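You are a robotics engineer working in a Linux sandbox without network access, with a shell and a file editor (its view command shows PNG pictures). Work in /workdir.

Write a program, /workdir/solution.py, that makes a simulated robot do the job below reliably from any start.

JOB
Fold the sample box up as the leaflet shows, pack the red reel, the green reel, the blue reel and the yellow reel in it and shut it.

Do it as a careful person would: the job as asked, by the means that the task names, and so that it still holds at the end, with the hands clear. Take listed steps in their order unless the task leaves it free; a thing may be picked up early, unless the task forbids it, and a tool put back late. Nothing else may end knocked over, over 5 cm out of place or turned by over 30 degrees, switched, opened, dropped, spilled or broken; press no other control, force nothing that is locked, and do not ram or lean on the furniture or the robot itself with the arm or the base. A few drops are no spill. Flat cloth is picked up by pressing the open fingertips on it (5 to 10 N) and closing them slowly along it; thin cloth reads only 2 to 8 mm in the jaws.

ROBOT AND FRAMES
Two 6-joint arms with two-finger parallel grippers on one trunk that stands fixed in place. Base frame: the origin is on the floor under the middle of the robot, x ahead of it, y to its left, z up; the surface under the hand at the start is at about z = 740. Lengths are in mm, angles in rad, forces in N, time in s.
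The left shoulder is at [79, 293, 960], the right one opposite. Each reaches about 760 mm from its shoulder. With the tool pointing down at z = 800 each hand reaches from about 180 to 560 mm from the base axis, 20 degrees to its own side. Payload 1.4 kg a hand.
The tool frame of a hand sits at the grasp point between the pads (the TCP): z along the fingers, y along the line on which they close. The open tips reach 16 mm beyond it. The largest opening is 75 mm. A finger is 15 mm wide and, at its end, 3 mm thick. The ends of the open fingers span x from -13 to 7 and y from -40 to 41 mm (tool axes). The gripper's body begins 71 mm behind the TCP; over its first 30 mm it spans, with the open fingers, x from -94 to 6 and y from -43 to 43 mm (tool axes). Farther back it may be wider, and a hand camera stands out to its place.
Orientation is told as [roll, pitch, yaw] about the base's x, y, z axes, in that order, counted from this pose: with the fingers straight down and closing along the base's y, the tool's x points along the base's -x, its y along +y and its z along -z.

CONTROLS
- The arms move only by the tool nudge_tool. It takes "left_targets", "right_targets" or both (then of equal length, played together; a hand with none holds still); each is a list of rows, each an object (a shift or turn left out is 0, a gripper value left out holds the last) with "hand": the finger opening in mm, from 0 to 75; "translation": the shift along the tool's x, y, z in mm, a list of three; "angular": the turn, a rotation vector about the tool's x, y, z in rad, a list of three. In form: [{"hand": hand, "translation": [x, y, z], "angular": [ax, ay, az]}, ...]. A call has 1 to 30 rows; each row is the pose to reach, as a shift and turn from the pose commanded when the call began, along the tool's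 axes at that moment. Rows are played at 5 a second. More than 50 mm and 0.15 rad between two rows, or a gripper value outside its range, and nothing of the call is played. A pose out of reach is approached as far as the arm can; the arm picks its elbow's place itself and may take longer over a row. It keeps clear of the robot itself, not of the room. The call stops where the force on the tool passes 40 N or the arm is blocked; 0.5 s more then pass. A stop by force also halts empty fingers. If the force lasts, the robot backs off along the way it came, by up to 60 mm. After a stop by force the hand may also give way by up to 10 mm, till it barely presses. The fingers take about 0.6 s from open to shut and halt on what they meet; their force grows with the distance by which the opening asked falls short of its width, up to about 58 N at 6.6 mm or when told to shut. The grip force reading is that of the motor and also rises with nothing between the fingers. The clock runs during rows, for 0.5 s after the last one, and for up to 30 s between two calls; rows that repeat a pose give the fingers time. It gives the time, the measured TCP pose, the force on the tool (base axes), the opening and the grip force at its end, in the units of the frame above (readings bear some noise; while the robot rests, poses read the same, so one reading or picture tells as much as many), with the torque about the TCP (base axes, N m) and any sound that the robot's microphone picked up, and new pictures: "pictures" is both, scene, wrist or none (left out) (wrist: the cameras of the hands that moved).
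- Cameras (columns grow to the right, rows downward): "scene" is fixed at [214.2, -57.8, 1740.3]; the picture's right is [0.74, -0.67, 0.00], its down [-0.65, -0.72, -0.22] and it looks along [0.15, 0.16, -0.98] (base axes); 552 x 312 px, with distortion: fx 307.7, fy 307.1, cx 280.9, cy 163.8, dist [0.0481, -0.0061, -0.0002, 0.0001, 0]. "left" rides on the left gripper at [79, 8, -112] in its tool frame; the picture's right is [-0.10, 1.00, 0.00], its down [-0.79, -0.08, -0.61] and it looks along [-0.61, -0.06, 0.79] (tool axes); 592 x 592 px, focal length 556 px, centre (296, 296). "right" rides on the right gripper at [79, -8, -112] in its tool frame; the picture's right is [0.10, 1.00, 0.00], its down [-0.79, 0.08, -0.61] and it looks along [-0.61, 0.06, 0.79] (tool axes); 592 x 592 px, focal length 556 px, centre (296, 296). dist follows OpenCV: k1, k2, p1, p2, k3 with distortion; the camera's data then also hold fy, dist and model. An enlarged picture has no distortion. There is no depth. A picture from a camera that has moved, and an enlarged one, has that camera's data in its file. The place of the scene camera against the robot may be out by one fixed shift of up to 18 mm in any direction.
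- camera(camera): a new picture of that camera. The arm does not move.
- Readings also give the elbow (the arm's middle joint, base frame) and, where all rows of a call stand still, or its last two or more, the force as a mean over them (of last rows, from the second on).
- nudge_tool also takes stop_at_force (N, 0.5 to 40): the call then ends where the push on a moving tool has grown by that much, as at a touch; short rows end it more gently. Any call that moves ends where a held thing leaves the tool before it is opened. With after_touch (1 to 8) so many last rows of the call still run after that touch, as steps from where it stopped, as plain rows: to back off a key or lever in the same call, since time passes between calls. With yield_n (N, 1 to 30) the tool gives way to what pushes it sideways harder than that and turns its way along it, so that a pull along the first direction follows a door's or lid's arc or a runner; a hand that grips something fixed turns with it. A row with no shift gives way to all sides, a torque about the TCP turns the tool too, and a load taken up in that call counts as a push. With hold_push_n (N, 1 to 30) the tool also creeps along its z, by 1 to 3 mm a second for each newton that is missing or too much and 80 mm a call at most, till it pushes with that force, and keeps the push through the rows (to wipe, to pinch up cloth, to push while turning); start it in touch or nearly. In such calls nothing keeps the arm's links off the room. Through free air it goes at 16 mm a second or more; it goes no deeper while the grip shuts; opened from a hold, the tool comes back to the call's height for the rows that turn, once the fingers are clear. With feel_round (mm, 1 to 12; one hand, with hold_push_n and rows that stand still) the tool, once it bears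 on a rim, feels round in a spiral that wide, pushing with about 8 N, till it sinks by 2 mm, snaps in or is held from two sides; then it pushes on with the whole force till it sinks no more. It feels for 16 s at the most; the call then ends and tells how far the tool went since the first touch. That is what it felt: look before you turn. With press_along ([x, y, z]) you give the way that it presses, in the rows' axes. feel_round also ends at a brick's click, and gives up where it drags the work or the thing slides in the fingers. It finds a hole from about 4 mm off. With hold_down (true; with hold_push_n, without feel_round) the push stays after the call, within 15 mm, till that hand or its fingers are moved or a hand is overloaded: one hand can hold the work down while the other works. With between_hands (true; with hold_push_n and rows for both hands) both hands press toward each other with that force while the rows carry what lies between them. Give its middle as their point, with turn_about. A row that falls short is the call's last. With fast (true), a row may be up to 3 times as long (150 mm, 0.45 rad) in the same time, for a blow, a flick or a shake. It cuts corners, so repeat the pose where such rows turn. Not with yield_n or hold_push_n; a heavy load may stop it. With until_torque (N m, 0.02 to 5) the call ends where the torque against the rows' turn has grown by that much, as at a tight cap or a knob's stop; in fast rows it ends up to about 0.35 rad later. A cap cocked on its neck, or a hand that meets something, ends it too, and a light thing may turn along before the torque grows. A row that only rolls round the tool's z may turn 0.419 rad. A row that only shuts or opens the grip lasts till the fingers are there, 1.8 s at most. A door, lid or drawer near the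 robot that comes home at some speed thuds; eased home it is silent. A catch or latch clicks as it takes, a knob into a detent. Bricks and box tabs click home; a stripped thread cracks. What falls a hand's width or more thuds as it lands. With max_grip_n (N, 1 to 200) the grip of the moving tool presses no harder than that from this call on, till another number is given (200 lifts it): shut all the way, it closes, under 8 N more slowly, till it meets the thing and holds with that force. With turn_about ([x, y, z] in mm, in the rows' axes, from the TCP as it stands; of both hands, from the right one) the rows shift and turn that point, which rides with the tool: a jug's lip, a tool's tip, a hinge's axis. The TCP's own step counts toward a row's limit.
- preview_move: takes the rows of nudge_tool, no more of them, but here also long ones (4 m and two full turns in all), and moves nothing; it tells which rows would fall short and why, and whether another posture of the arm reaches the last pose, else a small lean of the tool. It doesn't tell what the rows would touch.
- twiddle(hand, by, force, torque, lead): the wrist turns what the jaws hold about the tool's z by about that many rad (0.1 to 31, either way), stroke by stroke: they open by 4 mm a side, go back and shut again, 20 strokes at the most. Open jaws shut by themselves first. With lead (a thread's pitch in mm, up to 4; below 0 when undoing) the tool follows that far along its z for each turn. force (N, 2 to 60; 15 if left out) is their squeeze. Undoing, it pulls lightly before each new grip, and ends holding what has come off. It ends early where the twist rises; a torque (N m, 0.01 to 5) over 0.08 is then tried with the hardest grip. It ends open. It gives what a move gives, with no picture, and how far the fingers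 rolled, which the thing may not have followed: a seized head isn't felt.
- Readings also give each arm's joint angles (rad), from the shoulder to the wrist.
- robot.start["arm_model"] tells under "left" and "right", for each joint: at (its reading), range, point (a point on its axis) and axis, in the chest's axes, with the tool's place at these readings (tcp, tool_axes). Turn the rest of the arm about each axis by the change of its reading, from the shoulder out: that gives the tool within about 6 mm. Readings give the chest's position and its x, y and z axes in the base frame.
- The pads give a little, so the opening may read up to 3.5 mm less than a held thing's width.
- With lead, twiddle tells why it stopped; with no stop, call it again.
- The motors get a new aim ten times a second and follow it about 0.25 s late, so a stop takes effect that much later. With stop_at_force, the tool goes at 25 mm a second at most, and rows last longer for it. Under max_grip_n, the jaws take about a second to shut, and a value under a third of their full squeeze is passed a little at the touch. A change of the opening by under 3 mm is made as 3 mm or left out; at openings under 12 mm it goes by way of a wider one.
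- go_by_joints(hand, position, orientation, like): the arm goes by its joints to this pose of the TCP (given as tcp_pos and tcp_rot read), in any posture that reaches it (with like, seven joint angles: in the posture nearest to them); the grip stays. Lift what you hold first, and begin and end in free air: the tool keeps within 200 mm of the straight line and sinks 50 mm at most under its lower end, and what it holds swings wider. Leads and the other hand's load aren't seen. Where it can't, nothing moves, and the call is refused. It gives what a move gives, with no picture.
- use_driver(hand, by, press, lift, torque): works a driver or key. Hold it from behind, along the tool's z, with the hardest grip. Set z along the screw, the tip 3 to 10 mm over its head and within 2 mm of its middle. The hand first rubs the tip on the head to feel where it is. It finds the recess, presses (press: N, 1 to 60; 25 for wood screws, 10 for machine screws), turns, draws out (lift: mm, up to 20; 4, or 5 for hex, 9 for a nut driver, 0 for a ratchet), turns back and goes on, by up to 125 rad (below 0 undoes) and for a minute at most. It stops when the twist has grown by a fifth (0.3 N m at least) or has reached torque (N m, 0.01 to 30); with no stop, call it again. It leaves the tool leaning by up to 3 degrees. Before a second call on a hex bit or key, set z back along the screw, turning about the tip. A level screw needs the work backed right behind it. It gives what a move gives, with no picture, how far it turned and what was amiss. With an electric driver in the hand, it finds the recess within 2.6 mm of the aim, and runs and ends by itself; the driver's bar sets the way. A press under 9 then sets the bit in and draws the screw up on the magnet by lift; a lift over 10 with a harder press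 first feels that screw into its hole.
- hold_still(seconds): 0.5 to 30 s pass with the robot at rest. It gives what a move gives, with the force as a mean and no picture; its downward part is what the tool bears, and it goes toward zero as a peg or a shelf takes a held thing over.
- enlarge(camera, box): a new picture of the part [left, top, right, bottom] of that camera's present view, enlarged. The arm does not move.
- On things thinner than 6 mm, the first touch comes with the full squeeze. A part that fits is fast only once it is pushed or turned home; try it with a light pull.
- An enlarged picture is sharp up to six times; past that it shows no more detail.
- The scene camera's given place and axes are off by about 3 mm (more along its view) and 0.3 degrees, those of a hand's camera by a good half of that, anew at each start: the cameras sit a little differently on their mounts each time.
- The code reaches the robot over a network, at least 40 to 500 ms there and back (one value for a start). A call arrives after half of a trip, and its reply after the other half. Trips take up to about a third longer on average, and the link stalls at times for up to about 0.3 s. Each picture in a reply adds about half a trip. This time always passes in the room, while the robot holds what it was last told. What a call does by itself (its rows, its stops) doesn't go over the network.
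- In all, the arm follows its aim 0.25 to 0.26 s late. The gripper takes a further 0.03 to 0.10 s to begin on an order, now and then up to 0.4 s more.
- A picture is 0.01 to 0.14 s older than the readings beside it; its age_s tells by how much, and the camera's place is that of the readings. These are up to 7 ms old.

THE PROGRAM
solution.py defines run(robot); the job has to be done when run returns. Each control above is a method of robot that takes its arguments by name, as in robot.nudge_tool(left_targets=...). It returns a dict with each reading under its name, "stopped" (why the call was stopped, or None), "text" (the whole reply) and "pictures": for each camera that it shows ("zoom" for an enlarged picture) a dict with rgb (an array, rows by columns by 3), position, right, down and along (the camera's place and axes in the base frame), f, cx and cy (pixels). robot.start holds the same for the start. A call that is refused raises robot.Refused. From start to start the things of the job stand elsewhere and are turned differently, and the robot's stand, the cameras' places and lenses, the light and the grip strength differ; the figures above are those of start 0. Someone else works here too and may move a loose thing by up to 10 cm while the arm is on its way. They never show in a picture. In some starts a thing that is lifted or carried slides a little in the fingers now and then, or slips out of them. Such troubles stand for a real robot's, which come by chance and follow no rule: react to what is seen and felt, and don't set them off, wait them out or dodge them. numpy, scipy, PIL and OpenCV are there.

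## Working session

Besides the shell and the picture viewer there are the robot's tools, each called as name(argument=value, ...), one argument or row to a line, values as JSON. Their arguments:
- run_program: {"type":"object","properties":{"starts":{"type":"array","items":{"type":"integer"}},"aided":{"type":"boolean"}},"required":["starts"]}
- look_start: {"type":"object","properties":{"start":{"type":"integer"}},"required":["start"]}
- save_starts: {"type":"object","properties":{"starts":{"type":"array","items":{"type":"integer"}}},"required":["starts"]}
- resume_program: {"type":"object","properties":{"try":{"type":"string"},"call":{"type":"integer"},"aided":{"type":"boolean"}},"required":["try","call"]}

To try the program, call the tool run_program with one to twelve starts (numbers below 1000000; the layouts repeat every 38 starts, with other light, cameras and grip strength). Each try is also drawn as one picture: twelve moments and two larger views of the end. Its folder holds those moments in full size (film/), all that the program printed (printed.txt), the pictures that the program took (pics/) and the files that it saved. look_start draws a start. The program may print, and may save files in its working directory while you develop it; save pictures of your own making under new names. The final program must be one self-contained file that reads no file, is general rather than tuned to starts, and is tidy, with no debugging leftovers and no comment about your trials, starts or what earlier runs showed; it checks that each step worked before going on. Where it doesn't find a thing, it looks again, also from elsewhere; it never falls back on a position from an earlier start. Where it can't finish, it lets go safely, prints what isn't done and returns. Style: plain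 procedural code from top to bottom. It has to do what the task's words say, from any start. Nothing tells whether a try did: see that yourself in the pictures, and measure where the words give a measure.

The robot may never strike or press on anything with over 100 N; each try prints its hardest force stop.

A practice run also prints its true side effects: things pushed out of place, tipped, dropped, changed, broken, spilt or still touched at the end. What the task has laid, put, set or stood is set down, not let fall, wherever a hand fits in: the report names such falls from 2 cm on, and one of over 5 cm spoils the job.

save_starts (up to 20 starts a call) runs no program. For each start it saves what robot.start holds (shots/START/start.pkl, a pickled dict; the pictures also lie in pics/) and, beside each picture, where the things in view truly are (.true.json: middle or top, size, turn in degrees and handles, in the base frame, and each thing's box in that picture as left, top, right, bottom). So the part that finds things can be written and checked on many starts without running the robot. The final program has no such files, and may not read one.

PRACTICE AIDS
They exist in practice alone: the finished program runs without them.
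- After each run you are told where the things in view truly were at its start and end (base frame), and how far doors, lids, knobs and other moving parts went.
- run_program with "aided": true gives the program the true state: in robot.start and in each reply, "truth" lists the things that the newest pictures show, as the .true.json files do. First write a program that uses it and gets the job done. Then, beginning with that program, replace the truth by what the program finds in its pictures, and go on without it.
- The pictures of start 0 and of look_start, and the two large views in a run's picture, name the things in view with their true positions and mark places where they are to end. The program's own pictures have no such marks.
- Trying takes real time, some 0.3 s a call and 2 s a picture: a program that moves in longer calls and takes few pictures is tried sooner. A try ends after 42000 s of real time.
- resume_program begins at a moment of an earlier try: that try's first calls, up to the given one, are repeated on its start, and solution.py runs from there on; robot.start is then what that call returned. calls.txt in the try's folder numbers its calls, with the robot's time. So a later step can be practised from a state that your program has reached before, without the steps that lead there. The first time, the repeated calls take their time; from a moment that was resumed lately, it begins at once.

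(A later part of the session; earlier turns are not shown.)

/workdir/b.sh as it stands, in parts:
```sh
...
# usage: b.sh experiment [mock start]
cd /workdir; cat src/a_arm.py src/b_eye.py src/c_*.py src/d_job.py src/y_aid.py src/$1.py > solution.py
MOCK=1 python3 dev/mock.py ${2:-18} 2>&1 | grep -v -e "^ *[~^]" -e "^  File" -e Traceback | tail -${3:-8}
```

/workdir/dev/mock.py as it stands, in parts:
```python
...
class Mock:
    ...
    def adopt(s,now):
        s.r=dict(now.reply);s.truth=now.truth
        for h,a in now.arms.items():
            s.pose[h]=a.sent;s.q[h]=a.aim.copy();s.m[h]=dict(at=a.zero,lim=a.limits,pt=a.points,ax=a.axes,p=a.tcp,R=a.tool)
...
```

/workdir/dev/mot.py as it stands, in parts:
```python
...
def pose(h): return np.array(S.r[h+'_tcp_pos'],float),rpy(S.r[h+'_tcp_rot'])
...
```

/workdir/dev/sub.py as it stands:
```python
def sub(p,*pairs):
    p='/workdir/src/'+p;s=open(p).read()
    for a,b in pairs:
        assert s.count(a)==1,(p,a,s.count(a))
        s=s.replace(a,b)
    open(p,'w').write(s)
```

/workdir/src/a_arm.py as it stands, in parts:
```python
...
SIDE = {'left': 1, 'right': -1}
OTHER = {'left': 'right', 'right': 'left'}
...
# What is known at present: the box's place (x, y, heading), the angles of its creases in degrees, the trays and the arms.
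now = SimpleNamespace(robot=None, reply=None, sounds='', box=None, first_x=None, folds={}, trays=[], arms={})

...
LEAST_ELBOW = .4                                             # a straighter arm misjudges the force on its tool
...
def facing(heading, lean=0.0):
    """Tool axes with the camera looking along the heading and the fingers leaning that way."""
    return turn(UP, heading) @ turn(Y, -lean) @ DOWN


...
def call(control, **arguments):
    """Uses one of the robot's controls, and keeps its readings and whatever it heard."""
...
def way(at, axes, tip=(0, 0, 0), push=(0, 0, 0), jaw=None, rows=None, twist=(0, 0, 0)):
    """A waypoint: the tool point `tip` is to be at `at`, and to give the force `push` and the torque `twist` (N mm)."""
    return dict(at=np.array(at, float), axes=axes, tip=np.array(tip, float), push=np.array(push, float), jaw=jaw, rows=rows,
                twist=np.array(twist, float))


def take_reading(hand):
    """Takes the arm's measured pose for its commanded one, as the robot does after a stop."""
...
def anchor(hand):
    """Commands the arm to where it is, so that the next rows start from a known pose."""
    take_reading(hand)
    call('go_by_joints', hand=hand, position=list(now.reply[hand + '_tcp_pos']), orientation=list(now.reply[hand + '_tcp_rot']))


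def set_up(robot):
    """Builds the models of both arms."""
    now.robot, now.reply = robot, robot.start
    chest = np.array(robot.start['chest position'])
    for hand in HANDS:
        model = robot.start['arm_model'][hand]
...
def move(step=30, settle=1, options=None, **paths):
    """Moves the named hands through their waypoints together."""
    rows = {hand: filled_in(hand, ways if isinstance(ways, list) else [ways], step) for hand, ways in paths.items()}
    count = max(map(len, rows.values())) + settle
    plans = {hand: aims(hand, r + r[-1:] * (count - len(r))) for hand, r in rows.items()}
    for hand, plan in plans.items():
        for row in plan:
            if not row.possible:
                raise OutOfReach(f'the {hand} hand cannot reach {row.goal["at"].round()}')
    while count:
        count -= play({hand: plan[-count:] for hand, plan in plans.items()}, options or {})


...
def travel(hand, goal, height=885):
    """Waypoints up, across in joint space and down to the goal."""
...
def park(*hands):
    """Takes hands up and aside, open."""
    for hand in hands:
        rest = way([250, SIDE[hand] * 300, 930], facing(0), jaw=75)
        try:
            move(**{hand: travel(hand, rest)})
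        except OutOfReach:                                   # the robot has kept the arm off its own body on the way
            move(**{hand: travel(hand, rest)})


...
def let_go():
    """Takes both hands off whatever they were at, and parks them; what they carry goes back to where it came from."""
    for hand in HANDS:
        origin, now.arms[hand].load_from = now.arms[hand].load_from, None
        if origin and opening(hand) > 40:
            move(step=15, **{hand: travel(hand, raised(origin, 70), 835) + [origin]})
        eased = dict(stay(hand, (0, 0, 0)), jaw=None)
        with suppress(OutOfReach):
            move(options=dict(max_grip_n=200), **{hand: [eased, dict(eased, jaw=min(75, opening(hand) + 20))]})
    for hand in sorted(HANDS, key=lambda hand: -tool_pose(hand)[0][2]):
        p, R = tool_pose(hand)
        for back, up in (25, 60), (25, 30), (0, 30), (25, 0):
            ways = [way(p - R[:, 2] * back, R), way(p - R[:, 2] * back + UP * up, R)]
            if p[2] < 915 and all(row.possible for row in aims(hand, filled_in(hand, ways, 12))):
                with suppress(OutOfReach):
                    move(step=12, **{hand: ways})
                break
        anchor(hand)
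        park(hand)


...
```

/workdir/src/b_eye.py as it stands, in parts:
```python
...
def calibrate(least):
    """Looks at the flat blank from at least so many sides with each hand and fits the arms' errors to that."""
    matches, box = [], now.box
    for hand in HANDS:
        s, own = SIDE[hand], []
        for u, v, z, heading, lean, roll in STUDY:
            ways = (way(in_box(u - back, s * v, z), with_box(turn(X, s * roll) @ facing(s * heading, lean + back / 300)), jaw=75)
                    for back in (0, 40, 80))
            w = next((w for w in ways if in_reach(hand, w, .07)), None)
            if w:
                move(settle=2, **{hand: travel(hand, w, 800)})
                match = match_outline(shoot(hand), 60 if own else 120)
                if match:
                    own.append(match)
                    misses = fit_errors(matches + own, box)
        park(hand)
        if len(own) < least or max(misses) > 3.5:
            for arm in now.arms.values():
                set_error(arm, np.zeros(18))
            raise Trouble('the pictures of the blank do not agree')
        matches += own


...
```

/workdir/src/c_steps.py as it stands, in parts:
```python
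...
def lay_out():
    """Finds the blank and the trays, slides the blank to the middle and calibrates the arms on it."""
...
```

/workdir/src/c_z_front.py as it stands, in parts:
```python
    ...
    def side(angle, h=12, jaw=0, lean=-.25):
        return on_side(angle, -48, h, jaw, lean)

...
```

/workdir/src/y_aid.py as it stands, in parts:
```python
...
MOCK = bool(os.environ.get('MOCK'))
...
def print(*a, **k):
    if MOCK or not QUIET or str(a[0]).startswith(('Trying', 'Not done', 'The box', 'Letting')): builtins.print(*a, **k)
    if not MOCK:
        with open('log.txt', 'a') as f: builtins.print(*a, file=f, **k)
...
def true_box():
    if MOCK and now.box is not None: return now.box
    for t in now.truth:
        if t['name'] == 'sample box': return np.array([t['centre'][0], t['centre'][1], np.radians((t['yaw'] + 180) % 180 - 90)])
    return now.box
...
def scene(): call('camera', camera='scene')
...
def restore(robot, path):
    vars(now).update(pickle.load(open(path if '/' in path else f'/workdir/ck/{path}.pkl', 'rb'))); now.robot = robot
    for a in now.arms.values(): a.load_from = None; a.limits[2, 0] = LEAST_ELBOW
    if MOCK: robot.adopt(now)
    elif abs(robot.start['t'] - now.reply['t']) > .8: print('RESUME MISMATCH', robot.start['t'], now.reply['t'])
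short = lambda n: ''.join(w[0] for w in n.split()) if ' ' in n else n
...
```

run_program(
  starts=[20,21,22,23,24,25],
)

```text
start 20: the program ran to its end; ended at 1799 s after 731 calls; force stops 0; side effects: none; picture: runs/146_start20/film.png
truly, at the start (base frame, mm): sample box middle [367.0, 9.0, 741.0], turned -99.0 degrees; reel middle [310.0, 279.0, 754.0], turned -38.0 degrees; sample box inside top [369.0, 9.0, 743.0], turned -99.0 degrees; reel middle [365.0, 350.0, 754.0], turned -38.0 degrees; reel middle [399.0, -278.0, 754.0], turned 113.0 degrees; reel middle [316.0, -313.0, 754.0], turned 113.0 degrees; sample box right side middle [352.0, -95.0, 741.0], turned to -0.0 degrees (shut 90.0, open 0.0); sample box right back ear middle [446.0, -109.0, 741.0], turned to 0.0 degrees (shut 90.0, open 0.0); second sample tray middle [357.0, -296.0, 746.0], turned 113.0 degrees; sample box right front ear middle [255.0, -81.0, 741.0], turned to -0.0 degrees (shut 90.0, open 0.0); sample box left front ear middle [287.0, 128.0, 741.0], turned to -0.0 degrees (shut 90.0, open 0.0); sample box left side middle [383.0, 114.0, 741.0], turned to -0.0 degrees (shut 90.0, open 0.0); sample box right lid wing middle [540.0, -113.0, 741.0], turned to 0.0 degrees (shut 90.0, open 0.0); sample box back wall middle [462.0, -5.0, 741.0], turned to -0.0 degrees (shut 90.0, open 0.0); sample box front wall middle [273.0, 23.0, 741.0], turned to -0.0 degrees (shut 90.0, open 0.0); sample box wall top middle [246.0, 28.0, 741.0], turned to -0.0 degrees (shut 90.0, open 0.0)
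truly, at the end (base frame, mm): sample box middle [377.0, 0.0, 741.0], turned -88.0 degrees; first sample tray middle [337.0, 314.0, 746.0], turned -38.0 degrees; second sample tray middle [357.0, -296.0, 746.0], turned 113.0 degrees; sample box left side middle [374.0, 81.0, 766.0], turned to 89.9 degrees (shut 90.0, open 0.0); sample box left lid wing middle [378.0, 77.0, 772.0], turned to 90.5 degrees (shut 90.0, open 0.0); sample box right side middle [381.0, -82.0, 766.0], turned to 89.7 degrees (shut 90.0, open 0.0); sample box right lid wing middle [384.0, -77.0, 772.0], turned to 91.6 degrees (shut 90.0, open 0.0); sample box left front ear middle [307.0, 49.0, 766.0], turned to 89.6 degrees (shut 90.0, open 0.0); sample box wall top middle [309.0, -3.0, 790.0], turned to 87.5 degrees (shut 90.0, open 0.0); sample box lid flap middle [317.0, -3.0, 772.0], turned to 87.6 degrees (shut 90.0, open 0.0); sample box front wall middle [306.0, -3.0, 766.0], turned to 89.4 degrees (shut 90.0, open 0.0); sample box inner wall middle [313.0, -3.0, 766.0], turned to 91.7 degrees (shut 90.0, open 0.0); sample box lid middle [385.0, 0.0, 790.0], turned to 91.9 degrees (shut 90.0, open 0.0); sample box back wall middle [450.0, 3.0, 766.0], turned to 87.3 degrees (shut 90.0, open 0.0)
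truly, parts that move: sample box right side turns from 90 (shut) to 0 (open) degrees: -0 at the start, -0 to 146 on the way, 89.7 at the end; sample box right back ear turns from 90 (shut) to 0 (open) degrees: 0 at the start, -26.7 to 172 on the way, 89.4 at the end; sample box right front ear turns from 90 (shut) to 0 (open) degrees: -0 at the start, -26.7 to 172 on the way, 89.6 at the end; sample box left front ear turns from 90 (shut) to 0 (open) degrees: -0 at the start, -25.5 to 172 on the way, 89.6 at the end; sample box left side turns from 90 (shut) to 0 (open) degrees: -0 at the start, -0 to 145.6 on the way, 89.9 at the end; sample box right lid wing turns from 90 (shut) to 0 (open) degrees: 0 at the start, 0 to 161.2 on the way, 91.6 at the end; sample box back wall turns from 90 (shut) to 0 (open) degrees: -0 at the start, -0.7 to 90.6 on the way, 87.3 at the end; sample box front wall turns from 90 (shut) to 0 (open) degrees: -0 at the start, -0 to 90.7 on the way, 89.4 at the end
The box is folded, packed and shut.

start 21: the program ran to its end; ended at 1975 s after 763 calls; force stops 0; side effects: none; picture: runs/146_start21/film.png
truly, at the start (base frame, mm): sample box middle [348.0, -7.0, 741.0], turned -63.0 degrees; reel middle [422.0, 340.0, 754.0], turned -152.0 degrees; sample box inside top [349.0, -6.0, 743.0], turned -63.0 degrees; reel middle [464.0, 261.0, 754.0], turned -152.0 degrees; reel middle [503.0, -253.0, 754.0], turned 148.0 degrees; reel middle [455.0, -329.0, 754.0], turned 148.0 degrees; sample box right front ear middle [309.0, -145.0, 741.0], turned to -0.0 degrees (shut 90.0, open 0.0); sample box right side middle [395.0, -101.0, 741.0], turned to -0.0 degrees (shut 90.0, open 0.0); sample box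 left side middle [300.0, 88.0, 741.0], turned to -0.0 degrees (shut 90.0, open 0.0); sample box front wall middle [262.0, -50.0, 741.0], turned to -0.0 degrees (shut 90.0, open 0.0); second sample tray middle [479.0, -291.0, 746.0], turned 148.0 degrees; sample box left back ear middle [385.0, 130.0, 741.0], turned to 0.0 degrees (shut 90.0, open 0.0); sample box wall top middle [238.0, -62.0, 741.0], turned to -0.0 degrees (shut 90.0, open 0.0); sample box inner wall middle [214.0, -75.0, 741.0], turned to 0.0 degrees (shut 90.0, open 0.0); sample box right back ear middle [480.0, -58.0, 741.0], turned to 0.0 degrees (shut 90.0, open 0.0); sample box left front ear middle [213.0, 43.0, 741.0], turned to -0.0 degrees (shut 90.0, open 0.0)
truly, at the end (base frame, mm): sample box middle [372.0, 4.0, 741.0], turned -90.0 degrees; sample box inside top [373.0, 4.0, 743.0], turned -90.0 degrees; first sample tray middle [443.0, 301.0, 746.0], turned -152.0 degrees; second sample tray middle [479.0, -291.0, 746.0], turned 148.0 degrees; sample box left side middle [372.0, 86.0, 766.0], turned to 89.8 degrees (shut 90.0, open 0.0); sample box left front ear middle [304.0, 57.0, 766.0], turned to 89.6 degrees (shut 90.0, open 0.0); sample box right side middle [371.0, -77.0, 766.0], turned to 89.3 degrees (shut 90.0, open 0.0); sample box left lid wing middle [376.0, 81.0, 772.0], turned to 90.2 degrees (shut 90.0, open 0.0); sample box wall top middle [303.0, 5.0, 790.0], turned to 87.3 degrees (shut 90.0, open 0.0); sample box lid flap middle [312.0, 5.0, 772.0], turned to 87.5 degrees (shut 90.0, open 0.0); sample box front wall middle [300.0, 5.0, 766.0], turned to 89.4 degrees (shut 90.0, open 0.0); sample box inner wall middle [307.0, 5.0, 766.0], turned to 91.8 degrees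 (shut 90.0, open 0.0); sample box lid middle [379.0, 4.0, 790.0], turned to 92.0 degrees (shut 90.0, open 0.0); sample box back wall middle [444.0, 4.0, 766.0], turned to 87.3 degrees (shut 90.0, open 0.0)
truly, parts that move: sample box right front ear turns from 90 (shut) to 0 (open) degrees: -0 at the start, -26.6 to 172 on the way, 89.6 at the end; sample box right side turns from 90 (shut) to 0 (open) degrees: -0 at the start, -0 to 145.9 on the way, 89.3 at the end; sample box left side turns from 90 (shut) to 0 (open) degrees: -0 at the start, -0 to 144.9 on the way, 89.8 at the end; sample box front wall turns from 90 (shut) to 0 (open) degrees: -0 at the start, -0 to 90.7 on the way, 89.4 at the end; sample box left back ear turns from 90 (shut) to 0 (open) degrees: 0 at the start, -23.6 to 172 on the way, 89.4 at the end; sample box wall top turns from 90 (shut) to 0 (open) degrees: -0 at the start, -0 to 97.8 on the way, 87.3 at the end; sample box inner wall turns from 90 (shut) to 0 (open) degrees: 0 at the start, 0 to 110.1 on the way, 91.8 at the end; sample box right back ear turns from 90 (shut) to 0 (open) degrees: 0 at the start, -26.5 to 172 on the way, 89.4 at the end
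Trying to pack the green reel: a move was stopped in row 5 (left hand): the held thing left the tool; the commanded pose is now the measured one.
The box is folded, packed and shut.

start 22: the program ran to its end; ended at 1870 s after 748 calls; force stops 0; side effects: none; picture: runs/146_start22/film.png
truly, at the start (base frame, mm): sample box middle [429.0, -65.0, 741.0], turned -88.0 degrees; reel middle [562.0, 272.0, 754.0], turned 155.0 degrees; sample box inside top [431.0, -65.0, 743.0], turned -88.0 degrees; reel middle [524.0, 190.0, 754.0], turned 155.0 degrees; reel middle [476.0, -316.0, 754.0], turned -129.0 degrees; reel middle [546.0, -372.0, 754.0], turned -129.0 degrees; sample box left front ear middle [328.0, 37.0, 741.0], turned to -0.0 degrees (shut 90.0, open 0.0); sample box right front ear middle [335.0, -174.0, 741.0], turned to -0.0 degrees (shut 90.0, open 0.0); sample box left side middle [425.0, 40.0, 741.0], turned to -0.0 degrees (shut 90.0, open 0.0); sample box wall top middle [306.0, -69.0, 741.0], turned to -0.0 degrees (shut 90.0, open 0.0); sample box inner wall middle [279.0, -70.0, 741.0], turned to 0.0 degrees (shut 90.0, open 0.0); sample box front wall middle [333.0, -68.0, 741.0], turned to -0.0 degrees (shut 90.0, open 0.0); sample box right side middle [432.0, -171.0, 741.0], turned to -0.0 degrees (shut 90.0, open 0.0); sample box left back ear middle [521.0, 43.0, 741.0], turned to 0.0 degrees (shut 90.0, open 0.0); sample box right back ear middle [527.0, -168.0, 741.0], turned to 0.0 degrees (shut 90.0, open 0.0); first sample tray middle [543.0, 231.0, 746.0], turned 155.0 degrees
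truly, at the end (base frame, mm): sample box middle [383.0, 3.0, 741.0], turned -89.0 degrees; sample box inside top [384.0, 3.0, 743.0], turned -89.0 degrees; sample box right side middle [384.0, -79.0, 766.0], turned to 89.4 degrees (shut 90.0, open 0.0); sample box left side middle [381.0, 84.0, 766.0], turned to 89.8 degrees (shut 90.0, open 0.0); sample box left lid wing middle [385.0, 80.0, 772.0], turned to 90.1 degrees (shut 90.0, open 0.0); sample box left front ear middle [313.0, 54.0, 766.0], turned to 89.6 degrees (shut 90.0, open 0.0); second sample tray middle [511.0, -344.0, 746.0], turned -129.0 degrees; sample box wall top middle [314.0, 2.0, 790.0], turned to 86.9 degrees (shut 90.0, open 0.0); sample box lid flap middle [322.0, 2.0, 771.0], turned to 87.4 degrees (shut 90.0, open 0.0); sample box front wall middle [311.0, 1.0, 766.0], turned to 89.4 degrees (shut 90.0, open 0.0); sample box inner wall middle [318.0, 2.0, 766.0], turned to 92.3 degrees (shut 90.0, open 0.0); first sample tray middle [543.0, 231.0, 746.0], turned 155.0 degrees; sample box lid middle [390.0, 3.0, 790.0], turned to 92.2 degrees (shut 90.0, open 0.0); sample box back wall middle [455.0, 4.0, 766.0], turned to 87.3 degrees (shut 90.0, open 0.0)
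truly, parts that move: sample box left front ear turns from 90 (shut) to 0 (open) degrees: -0 at the start, -23.6 to 172 on the way, 89.6 at the end; sample box right front ear turns from 90 (shut) to 0 (open) degrees: -0 at the start, -24.3 to 172 on the way, 89.6 at the end; sample box left side turns from 90 (shut) to 0 (open) degrees: -0 at the start, -0 to 144.9 on the way, 89.8 at the end; sample box wall top turns from 90 (shut) to 0 (open) degrees: -0 at the start, -0 to 93.5 on the way, 86.9 at the end; sample box inner wall turns from 90 (shut) to 0 (open) degrees: 0 at the start, 0 to 109.7 on the way, 92.3 at the end; sample box front wall turns from 90 (shut) to 0 (open) degrees: -0 at the start, -0 to 90.7 on the way, 89.4 at the end; sample box right side turns from 90 (shut) to 0 (open) degrees: -0 at the start, -0 to 145.3 on the way, 89.4 at the end; sample box left back ear turns from 90 (shut) to 0 (open) degrees: 0 at the start, -23.6 to 172 on the way, 89.4 at the end
The box is folded, packed and shut.

start 23: the program ran to its end; ended at 105 s after 53 calls; force stops 0; side effects: none; picture: runs/146_start23/film.png
truly, at the start (base frame, mm): sample box middle [311.0, -153.0, 741.0], turned -85.0 degrees; reel middle [398.0, 217.0, 754.0], turned -142.0 degrees; sample box inside top [313.0, -153.0, 743.0], turned -85.0 degrees; reel middle [454.0, 147.0, 754.0], turned -142.0 degrees; reel middle [304.0, -392.0, 754.0], turned -92.0 degrees; reel middle [394.0, -395.0, 754.0], turned -92.0 degrees; sample box left side middle [302.0, -48.0, 741.0], turned to -0.0 degrees (shut 90.0, open 0.0); sample box left front ear middle [205.0, -57.0, 741.0], turned to -0.0 degrees (shut 90.0, open 0.0); sample box left back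 ear middle [397.0, -40.0, 741.0], turned to 0.0 degrees (shut 90.0, open 0.0); sample box right side middle [321.0, -259.0, 741.0], turned to -0.0 degrees (shut 90.0, open 0.0); sample box front wall middle [216.0, -162.0, 741.0], turned to -0.0 degrees (shut 90.0, open 0.0); sample box wall top middle [189.0, -164.0, 741.0], turned to -0.0 degrees (shut 90.0, open 0.0); sample box back wall middle [407.0, -145.0, 741.0], turned to -0.0 degrees (shut 90.0, open 0.0); sample box right back ear middle [415.0, -250.0, 741.0], turned to 0.0 degrees (shut 90.0, open 0.0); sample box inner wall middle [162.0, -166.0, 741.0], turned to 0.0 degrees (shut 90.0, open 0.0); sample box left lid wing middle [492.0, -42.0, 741.0], turned to 0.0 degrees (shut 90.0, open 0.0)
truly, at the end (base frame, mm): sample box middle [311.0, -153.0, 741.0], turned -85.0 degrees; reel middle [398.0, 217.0, 754.0], turned -142.0 degrees; sample box inside top [313.0, -153.0, 743.0], turned -85.0 degrees; reel middle [454.0, 147.0, 754.0], turned -142.0 degrees; reel middle [304.0, -392.0, 754.0], turned -92.0 degrees; reel middle [394.0, -395.0, 754.0], turned -92.0 degrees; sample box left side middle [302.0, -48.0, 741.0], turned to -0.0 degrees (shut 90.0, open 0.0); sample box left front ear middle [205.0, -57.0, 741.0], turned to -0.0 degrees (shut 90.0, open 0.0); sample box front wall middle [216.0, -162.0, 741.0], turned to -0.0 degrees (shut 90.0, open 0.0); sample box left back ear middle [397.0, -40.0, 741.0], turned to 0.0 degrees (shut 90.0, open 0.0); sample box wall top middle [189.0, -164.0, 741.0], turned to -0.0 degrees (shut 90.0, open 0.0); sample box back wall middle [407.0, -145.0, 741.0], turned to -0.0 degrees (shut 90.0, open 0.0); sample box inner wall middle [162.0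, -166.0, 741.0], turned to 0.0 degrees (shut 90.0, open 0.0); sample box right side middle [321.0, -259.0, 741.0], turned to -0.0 degrees (shut 90.0, open 0.0); sample box right front ear middle [223.0, -267.0, 741.0], turned to -0.0 degrees (shut 90.0, open 0.0); sample box right back ear middle [415.0, -250.0, 741.0], turned to 0.0 degrees (shut 90.0, open 0.0)
truly, parts that move: sample box left side turns from 90 (shut) to 0 (open) degrees: -0 at the start, -0 to -0 on the way, -0 at the end; sample box left front ear turns from 90 (shut) to 0 (open) degrees: -0 at the start, -0 to -0 on the way, -0 at the end; sample box left back ear turns from 90 (shut) to 0 (open) degrees: 0 at the start, 0 to 0 on the way, 0 at the end; sample box right side turns from 90 (shut) to 0 (open) degrees: -0 at the start, -0 to -0 on the way, -0 at the end; sample box front wall turns from 90 (shut) to 0 (open) degrees: -0 at the start, -0 to -0 on the way, -0 at the end; sample box wall top turns from 90 (shut) to 0 (open) degrees: -0 at the start, -0 to -0 on the way, -0 at the end; sample box back wall turns from 90 (shut) to 0 (open) degrees: -0 at the start, -0 to -0 on the way, -0 at the end; sample box right back ear turns from 90 (shut) to 0 (open) degrees: 0 at the start, 0 to 0 on the way, 0 at the end
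Trying to lay the blank ready: a move fell short.
Letting go: go_by_joints was refused: it found no way there; nothing moved.
Trying to lay the blank ready: a move fell short.
Letting go: go_by_joints was refused: it found no way there; nothing moved.
Trying to lay the blank ready: go_by_joints was refused: it found no way there; nothing moved.
Letting go: go_by_joints was refused: it found no way there; nothing moved.
Not done: lay the blank ready, fold the left side up, fold the right side up, fold the left ears in, fold the right ears in, roll the front wall over, fold the tuck up, fold the left wing up, fold the right wing up, crease the back wall, pack the red reel, pack the green reel, pack the blue reel, pack the yellow reel, shut the lid.

start 24: the program ran to its end; ended at 1846 s after 773 calls; force stops 0; side effects: none; picture: runs/146_start24/film.png
truly, at the start (base frame, mm): sample box middle [311.0, -46.0, 741.0], turned -95.0 degrees; reel middle [469.0, 214.0, 754.0], turned 90.0 degrees; sample box inside top [313.0, -46.0, 743.0], turned -95.0 degrees; reel middle [379.0, 214.0, 754.0], turned 90.0 degrees; reel middle [416.0, -358.0, 754.0], turned 126.0 degrees; reel middle [342.0, -410.0, 754.0], turned 126.0 degrees; sample box left side middle [321.0, 59.0, 741.0], turned to -0.0 degrees (shut 90.0, open 0.0); sample box left back ear middle [416.0, 50.0, 741.0], turned to 0.0 degrees (shut 90.0, open 0.0); sample box left front ear middle [224.0, 68.0, 741.0], turned to -0.0 degrees (shut 90.0, open 0.0); sample box right side middle [302.0, -151.0, 741.0], turned to -0.0 degrees (shut 90.0, open 0.0); first sample tray middle [424.0, 214.0, 746.0], turned 90.0 degrees; sample box right back ear middle [396.0, -160.0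, 741.0], turned to 0.0 degrees (shut 90.0, open 0.0); sample box back wall middle [407.0, -55.0, 741.0], turned to -0.0 degrees (shut 90.0, open 0.0); sample box front wall middle [216.0, -37.0, 741.0], turned to -0.0 degrees (shut 90.0, open 0.0); sample box right front ear middle [205.0, -142.0, 741.0], turned to -0.0 degrees (shut 90.0, open 0.0); sample box wall top middle [189.0, -35.0, 741.0], turned to -0.0 degrees (shut 90.0, open 0.0)
truly, at the end (base frame, mm): sample box middle [369.0, -4.0, 741.0], turned -90.0 degrees; reel middle [349.0, 28.0, 753.0], turned 105.0 degrees; second sample tray middle [379.0, -384.0, 746.0], turned 126.0 degrees; first sample tray middle [424.0, 214.0, 746.0], turned 90.0 degrees; sample box left side middle [369.0, 77.0, 766.0], turned to 90.0 degrees (shut 90.0, open 0.0); sample box left lid wing middle [373.0, 73.0, 772.0], turned to 90.5 degrees (shut 90.0, open 0.0); sample box left front ear middle [300.0, 48.0, 766.0], turned to 89.6 degrees (shut 90.0, open 0.0); sample box right side middle [369.0, -86.0, 766.0], turned to 89.3 degrees (shut 90.0, open 0.0); sample box right lid wing middle [373.0, -81.0, 772.0], turned to 89.7 degrees (shut 90.0, open 0.0); sample box wall top middle [300.0, -4.0, 790.0], turned to 87.5 degrees (shut 90.0, open 0.0); sample box lid flap middle [309.0, -4.0, 771.0], turned to 87.4 degrees (shut 90.0, open 0.0); sample box front wall middle [297.0, -4.0, 766.0], turned to 89.4 degrees (shut 90.0, open 0.0); sample box inner wall middle [304.0, -4.0, 766.0], turned to 91.7 degrees (shut 90.0, open 0.0); sample box lid middle [376.0, -4.0, 790.0], turned to 92.2 degrees (shut 90.0, open 0.0); sample box back wall middle [442.0, -4.0, 766.0], turned to 87.3 degrees (shut 90.0, open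 0.0); near end flap middle [400.0, 635.0, 741.0], turned to 150.0 degrees (shut 0.0, open 170.0)
truly, parts that move: sample box left side turns from 90 (shut) to 0 (open) degrees: -0 at the start, -0 to 144 on the way, 90 at the end; sample box left back ear turns from 90 (shut) to 0 (open) degrees: 0 at the start, -21.3 to 172 on the way, 89.4 at the end; sample box left front ear turns from 90 (shut) to 0 (open) degrees: -0 at the start, -21.4 to 172 on the way, 89.6 at the end; sample box right side turns from 90 (shut) to 0 (open) degrees: -0 at the start, -0 to 146 on the way, 89.3 at the end; sample box right back ear turns from 90 (shut) to 0 (open) degrees: 0 at the start, -26.8 to 172 on the way, 89.4 at the end; sample box back wall turns from 90 (shut) to 0 (open) degrees: -0 at the start, -2.4 to 90.5 on the way, 87.3 at the end; sample box front wall turns from 90 (shut) to 0 (open) degrees: -0 at the start, -0 to 90.7 on the way, 89.4 at the end; sample box right front ear turns from 90 (shut) to 0 (open) degrees: -0 at the start, -26.8 to 172 on the way, 89.6 at the end
The box is folded, packed and shut.

start 25: the program ran to its end; ended at 1956 s after 807 calls; force stops 0; side effects: none; picture: runs/146_start25/film.png
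truly, at the start (base frame, mm): sample box middle [431.0, 65.0, 741.0], turned -112.0 degrees; reel middle [513.0, 382.0, 754.0], turned 71.0 degrees; sample box inside top [432.0, 65.0, 743.0], turned -112.0 degrees; reel middle [429.0, 412.0, 754.0], turned 71.0 degrees; reel middle [424.0, -216.0, 754.0], turned 97.0 degrees; reel middle [335.0, -226.0, 754.0], turned 97.0 degrees; sample box right front ear middle [301.0, 5.0, 741.0], turned to -0.0 degrees (shut 90.0, open 0.0); sample box right side middle [391.0, -33.0, 741.0], turned to -0.0 degrees (shut 90.0, open 0.0); sample box front wall middle [342.0, 102.0, 741.0], turned to -0.0 degrees (shut 90.0, open 0.0); sample box wall top middle [317.0, 112.0, 741.0], turned to -0.0 degrees (shut 90.0, open 0.0); sample box inner wall middle [292.0, 122.0, 741.0], turned to 0.0 degrees (shut 90.0, open 0.0); second sample tray middle [380.0, -221.0, 746.0], turned 97.0 degrees; sample box right back ear middle [479.0, -69.0, 741.0], turned to 0.0 degrees (shut 90.0, open 0.0); sample box back wall middle [519.0, 29.0, 741.0], turned to -0.0 degrees (shut 90.0, open 0.0); first sample tray middle [471.0, 397.0, 746.0], turned 71.0 degrees; sample box left front ear middle [381.0, 200.0, 741.0], turned to -0.0 degrees (shut 90.0, open 0.0)
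truly, at the end (base frame, mm): sample box middle [373.0, 6.0, 741.0], turned -89.0 degrees; second sample tray middle [380.0, -221.0, 746.0], turned 97.0 degrees; sample box left side middle [372.0, 87.0, 766.0], turned to 90.1 degrees (shut 90.0, open 0.0); sample box left lid wing middle [376.0, 83.0, 773.0], turned to 90.3 degrees (shut 90.0, open 0.0); sample box left front ear middle [304.0, 57.0, 765.0], turned to 89.6 degrees (shut 90.0, open 0.0); sample box right side middle [375.0, -76.0, 766.0], turned to 89.2 degrees (shut 90.0, open 0.0); first sample tray middle [471.0, 397.0, 746.0], turned 71.0 degrees; sample box wall top middle [305.0, 5.0, 790.0], turned to 87.1 degrees (shut 90.0, open 0.0); sample box lid flap middle [313.0, 5.0, 773.0], turned to 88.1 degrees (shut 90.0, open 0.0); sample box front wall middle [302.0, 5.0, 766.0], turned to 89.4 degrees (shut 90.0, open 0.0); sample box inner wall middle [309.0, 5.0, 766.0], turned to 92.0 degrees (shut 90.0, open 0.0); sample box lid middle [381.0, 6.0, 791.0], turned to 91.3 degrees (shut 90.0, open 0.0); sample box back wall middle [446.0, 7.0, 766.0], turned to 87.3 degrees (shut 90.0, open 0.0)
truly, parts that move: sample box right front ear turns from 90 (shut) to 0 (open) degrees: -0 at the start, -26.4 to 172 on the way, 89.6 at the end; sample box right side turns from 90 (shut) to 0 (open) degrees: -0 at the start, -0 to 145.9 on the way, 89.2 at the end; sample box front wall turns from 90 (shut) to 0 (open) degrees: -0 at the start, -0 to 90.7 on the way, 89.4 at the end; sample box wall top turns from 90 (shut) to 0 (open) degrees: -0 at the start, -0 to 97.6 on the way, 87.1 at the end; sample box inner wall turns from 90 (shut) to 0 (open) degrees: 0 at the start, 0 to 113.8 on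 the way, 92 at the end; sample box right back ear turns from 90 (shut) to 0 (open) degrees: 0 at the start, -26.3 to 172 on the way, 89.4 at the end; sample box back wall turns from 90 (shut) to 0 (open) degrees: -0 at the start, -1 to 90.5 on the way, 87.3 at the end; sample box left front ear turns from 90 (shut) to 0 (open) degrees: -0 at the start, -25 to 172 on the way, 89.6 at the end
The box is folded, packed and shut.
```

View /workdir/runs/146_start23/film.png

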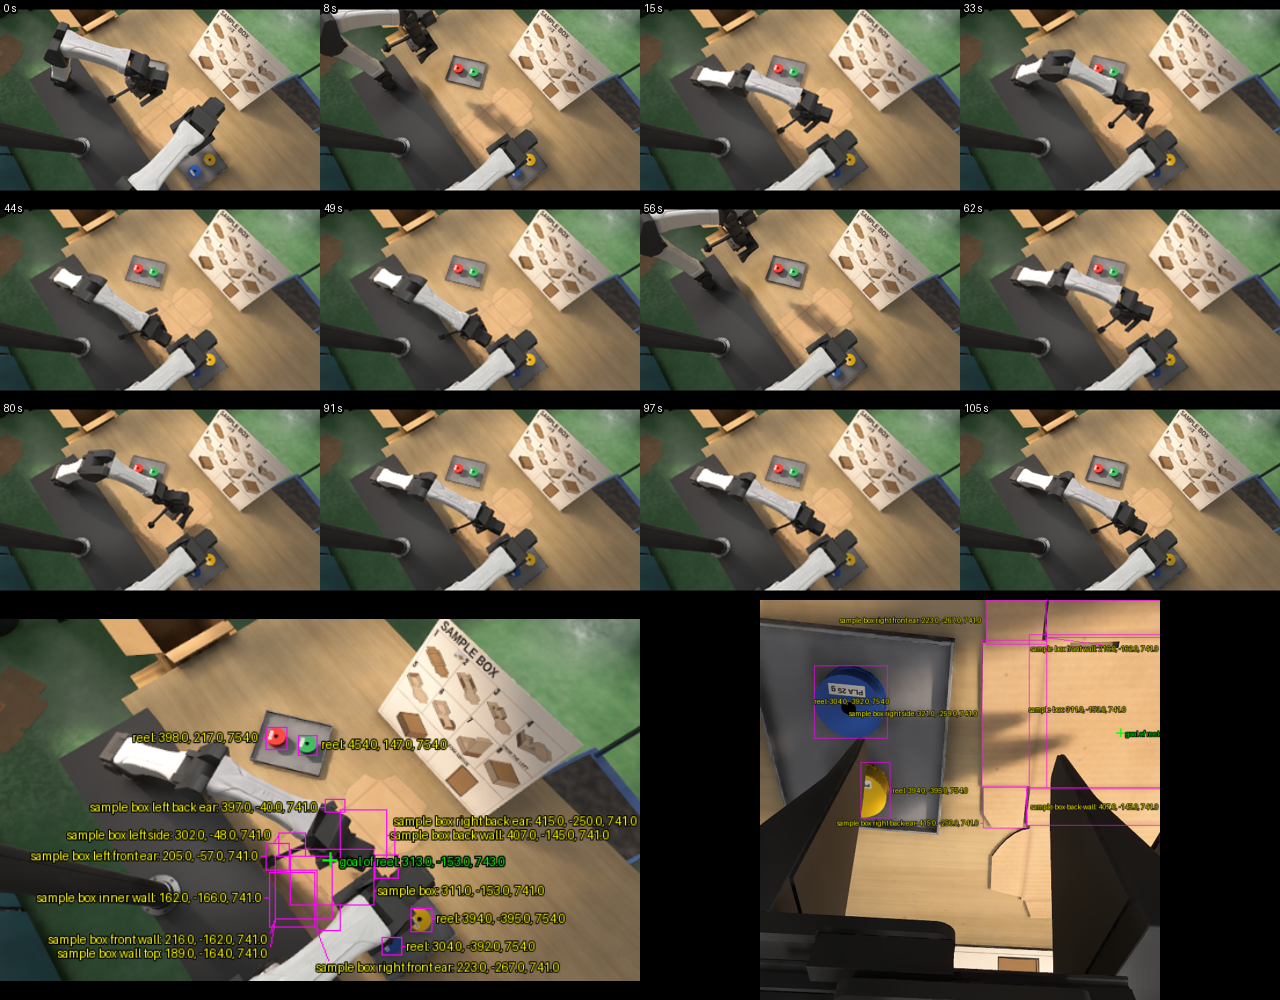

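View /workdir/runs/146_start21/film.png

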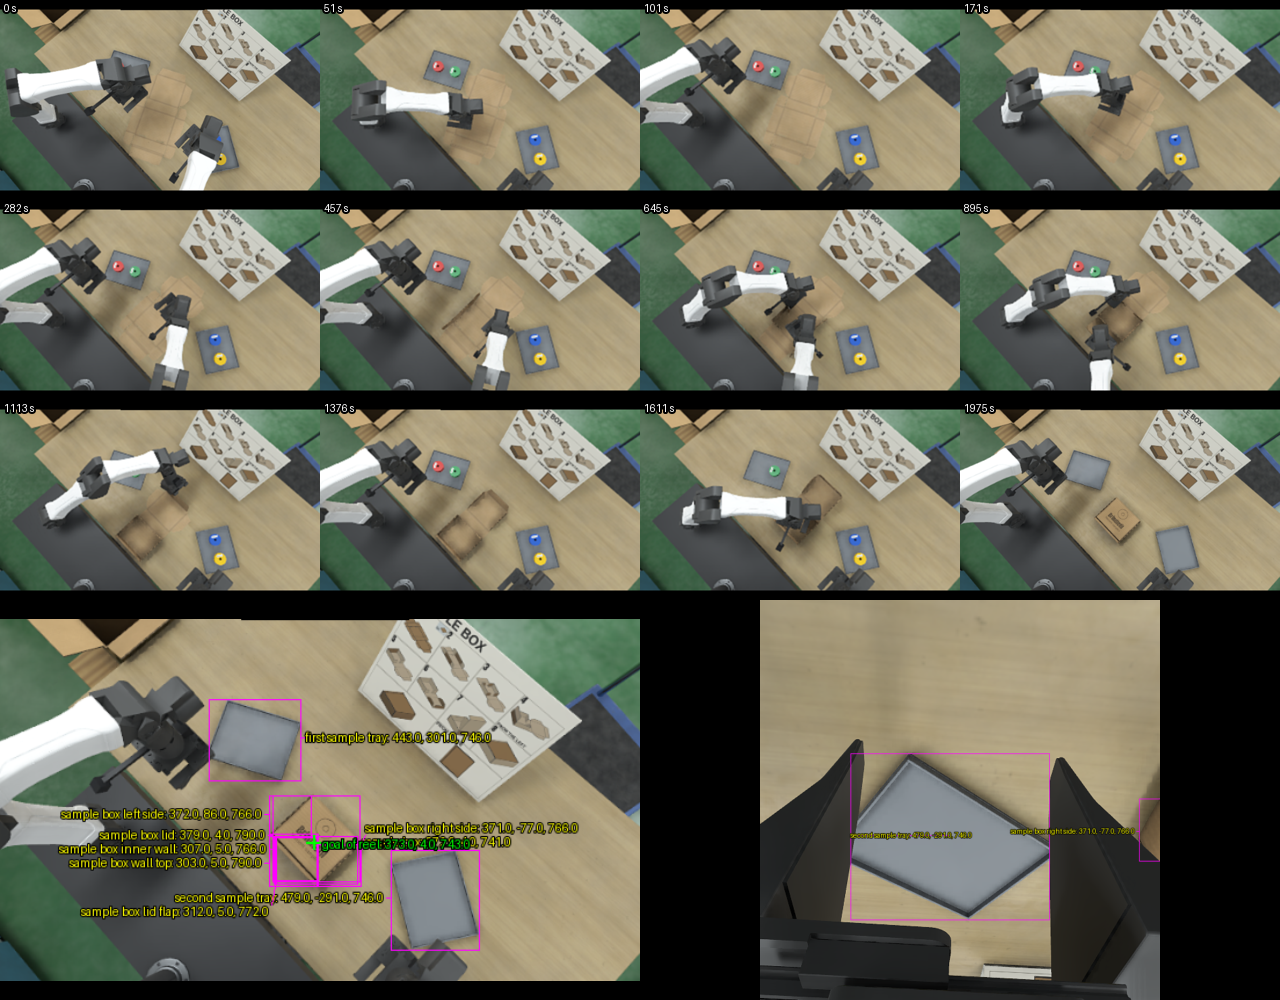

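```bash
cd /workdir; cat runs/146_start23/calls.txt | tr '\n' ';' | cut -c1-1800; ls runs/146_start23/pics
```

```text
1 0.9 s go_by_joints;2 1.8 s go_by_joints;3 5.5 s nudge_tool;4 7.7 s nudge_tool;5 7.9 s camera;6 14.5 s nudge_tool;7 14.8 s camera;8 21.9 s nudge_tool;9 22.1 s camera;10 25.6 s nudge_tool;11 25.8 s camera;12 32.7 s nudge_tool;13 32.9 s camera;14 37.2 s nudge_tool;15 38.2 s go_by_joints;16 39.1 s go_by_joints;17 41.5 s nudge_tool;18 43.6 s nudge_tool;19 44.5 s go_by_joints;20 45.6 s nudge_tool;21 46.5 s go_by_joints;22 47.5 s go_by_joints;23 48.6 s nudge_tool;24 54.2 s nudge_tool;25 55.7 s nudge_tool;26 55.9 s camera;27 62.1 s nudge_tool;28 62.4 s camera;29 69.4 s nudge_tool;30 69.6 s camera;31 73.0 s nudge_tool;32 73.2 s camera;33 80.2 s nudge_tool;34 80.4 s camera;35 84.9 s nudge_tool;36 85.9 s go_by_joints;37 86.8 s go_by_joints;38 89.0 s nudge_tool;39 91.1 s nudge_tool;40 92.1 s go_by_joints;41 93.6 s nudge_tool;42 94.9 s nudge_tool;43 95.8 s go_by_joints;44 96.8 s go_by_joints;45 97.7 s go_by_joints;46 98.8 s nudge_tool;47 100.1 s nudge_tool;48 102.4 s nudge_tool;49 104.6 s nudge_tool;
000_left.json
000_left.png
000_right.json
000_right.png
000_scene.json
000_scene.png
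006_scene.json
006_scene.png
009_left.json
009_left.png
012_left.json
012_left.png
014_left.json
014_left.png
017_left.json
017_left.png
035_scene.json
035_scene.png
038_left.json
038_left.png
041_left.json
041_left.png
043_left.json
043_left.png
046_left.json
046_left.png
```

save_starts(
  starts=[23],
)

```text
shots/23: start.pkl, pics/000_scene.true.json, pics/000_right.true.json, pics/000_left.true.json
```

```bash
cd /workdir; python3 - <<'E'
import sys; sys.path.insert(0,'dev')
from sub import sub
sub('a_arm.py',
("box=None, first_x","box=np.zeros(3), first_x"),
('''    """Commands the arm to where it is, so that the next rows start from a known pose."""
    take_reading(hand)
    call('go_by_joints', hand=hand, position=list(now.reply[hand + '_tcp_pos']), orientation=list(now.reply[hand + '_tcp_rot']))
''','''    """Commands the arm to where it is, so that the next rows start from a known pose.

    The robot refuses that while the arm is close to the rest of it; the arm is then anchored before a later move.
    """
    take_reading(hand)
    now.arms[hand].anchored = False
    with suppress(Trouble):
        call('go_by_joints', hand=hand, position=list(now.reply[hand + '_tcp_pos']), orientation=list(now.reply[hand + '_tcp_rot']))
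        now.arms[hand].anchored = True
'''),
('''    """Moves the named hands through their waypoints together."""
''','''    """Moves the named hands through their waypoints together."""
    for hand in paths:
        if not now.arms[hand].anchored:
            anchor(hand)
'''),
('''    """Takes hands up and aside, open."""
    for hand in hands:
        rest = way([250, SIDE[hand] * 300, 930], facing(0), jaw=75)
        try:
            move(**{hand: travel(hand, rest)})
        except OutOfReach:                                   # the robot has kept the arm off its own body on the way
            move(**{hand: travel(hand, rest)})
''','''    """Takes hands up and aside, open; the farther aside, the more the box lies to their side."""
    for hand in hands:
        rest = way([250, SIDE[hand] * np.clip(270 + SIDE[hand] * now.box[1], 300, 450), 930], facing(0), jaw=75)
        for tries_left in 2, 1, 0:
            try:
                move(**{hand: travel(hand, rest)})
                break
            except OutOfReach:                               # the robot has kept the arm off its own body on the way
                if not tries_left:
                    raise
'''))
sub('b_eye.py',
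('''            if w:
                move(settle=2, **{hand: travel(hand, w, 800)})
''','''            if w:
                with suppress(OutOfReach):
                    move(settle=2, **{hand: travel(hand, w, 800)})
'''),
('''        s, own = SIDE[hand], []
''','''        s, own = SIDE[hand], []
        park(OTHER[hand])
'''),
('''        park(hand)
        if len(own) < least''','''        park(hand)
        if len(own) < least'''))
sub('y_aid.py',("    for a in now.arms.values(): a.load_from = None; a.limits[2, 0] = LEAST_ELBOW\n    if MOCK: robot.adopt(now)\n    elif","    for a in now.arms.values(): a.load_from = None; a.limits[2, 0] = LEAST_ELBOW; a.anchored = True\n    if MOCK: robot.adopt(now)\n    elif"),
("    for a in now.arms.values(): a.load_from = None; a.limits[2, 0] = LEAST_ELBOW\n    now.trays","    for a in now.arms.values(): a.load_from = None; a.limits[2, 0] = LEAST_ELBOW; a.anchored = True\n    now.trays"),
("if MOCK and now.box is not None: return now.box","if MOCK and now.box.any(): return now.box"))
E
cat > src/e3.py <<'E'
def run(robot):
    set_up(robot); scene()
    for box in eval(os.environ['BOXES']):
        print('BOX', box); now.box = np.array(box, float) * [1, 1, np.pi / 180]; now.folds = {}
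        try: lay_out()
        except Trouble as t: print('TROUBLE', t); let_go()
QUIET = False
E
GAP=25 BOXES='[(311,-153,5),(311,153,-5),(300,-160,-30),(300,-160,30),(300,160,-30),(300,160,30),(460,-160,-30),(460,-160,30),(460,160,30),(460,160,-30),(290,0,30),(290,0,-30),(480,0,0)]' ./b.sh e3 23 100 | cut -c1-170
```

```text
BOX (311, -153, 5)
   lean 42 0.08 True [ 307. -156.  726.] [1.44 1.32 0.46 1.51 2.26 2.  ]
   MOCK 42 left {'platform'} -116 [199.0, -201.0, 818.0]
   lean 44 0.11 True [ 204. -210.  819.] [1.44 1.31 0.42 1.5  2.26 1.99]
   MOCK 44 left {'platform'} -108 [206.0, -207.0, 814.0]
BOX (311, 153, -5)
   lean 131 0.08 True [307. 156. 726.] [1.44 1.32 0.46 1.51 2.26 2.  ]
   MOCK 131 right {'platform'} -116 [199.0, 201.0, 818.0]
   lean 133 0.11 True [204. 210. 819.] [1.44 1.31 0.42 1.5  2.26 1.99]
   MOCK 133 right {'platform'} -108 [206.0, 207.0, 814.0]
BOX (300, -160, -30)
BOX (300, -160, 30)
   lean 313 0.09 True [ 290. -140.  679.] [1.38 1.37 0.43 1.51 2.08 2.04]
BOX (300, 160, -30)
   lean 398 0.09 True [290. 141. 679.] [1.38 1.37 0.43 1.51 2.08 2.04]
BOX (300, 160, 30)
BOX (460, -160, -30)
BOX (460, -160, 30)
   lean 663 0.1 True [415. -74. 677.] [1.15 1.41 0.42 1.47 2.2  2.  ]
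BOX (460, 160, 30)
BOX (460, 160, -30)
   lean 833 0.1 True [415.  74. 678.] [1.15 1.41 0.42 1.47 2.2  2.  ]
BOX (290, 0, 30)
BOX (290, 0, -30)
BOX (480, 0, 0)
mock ok 1152 calls
```

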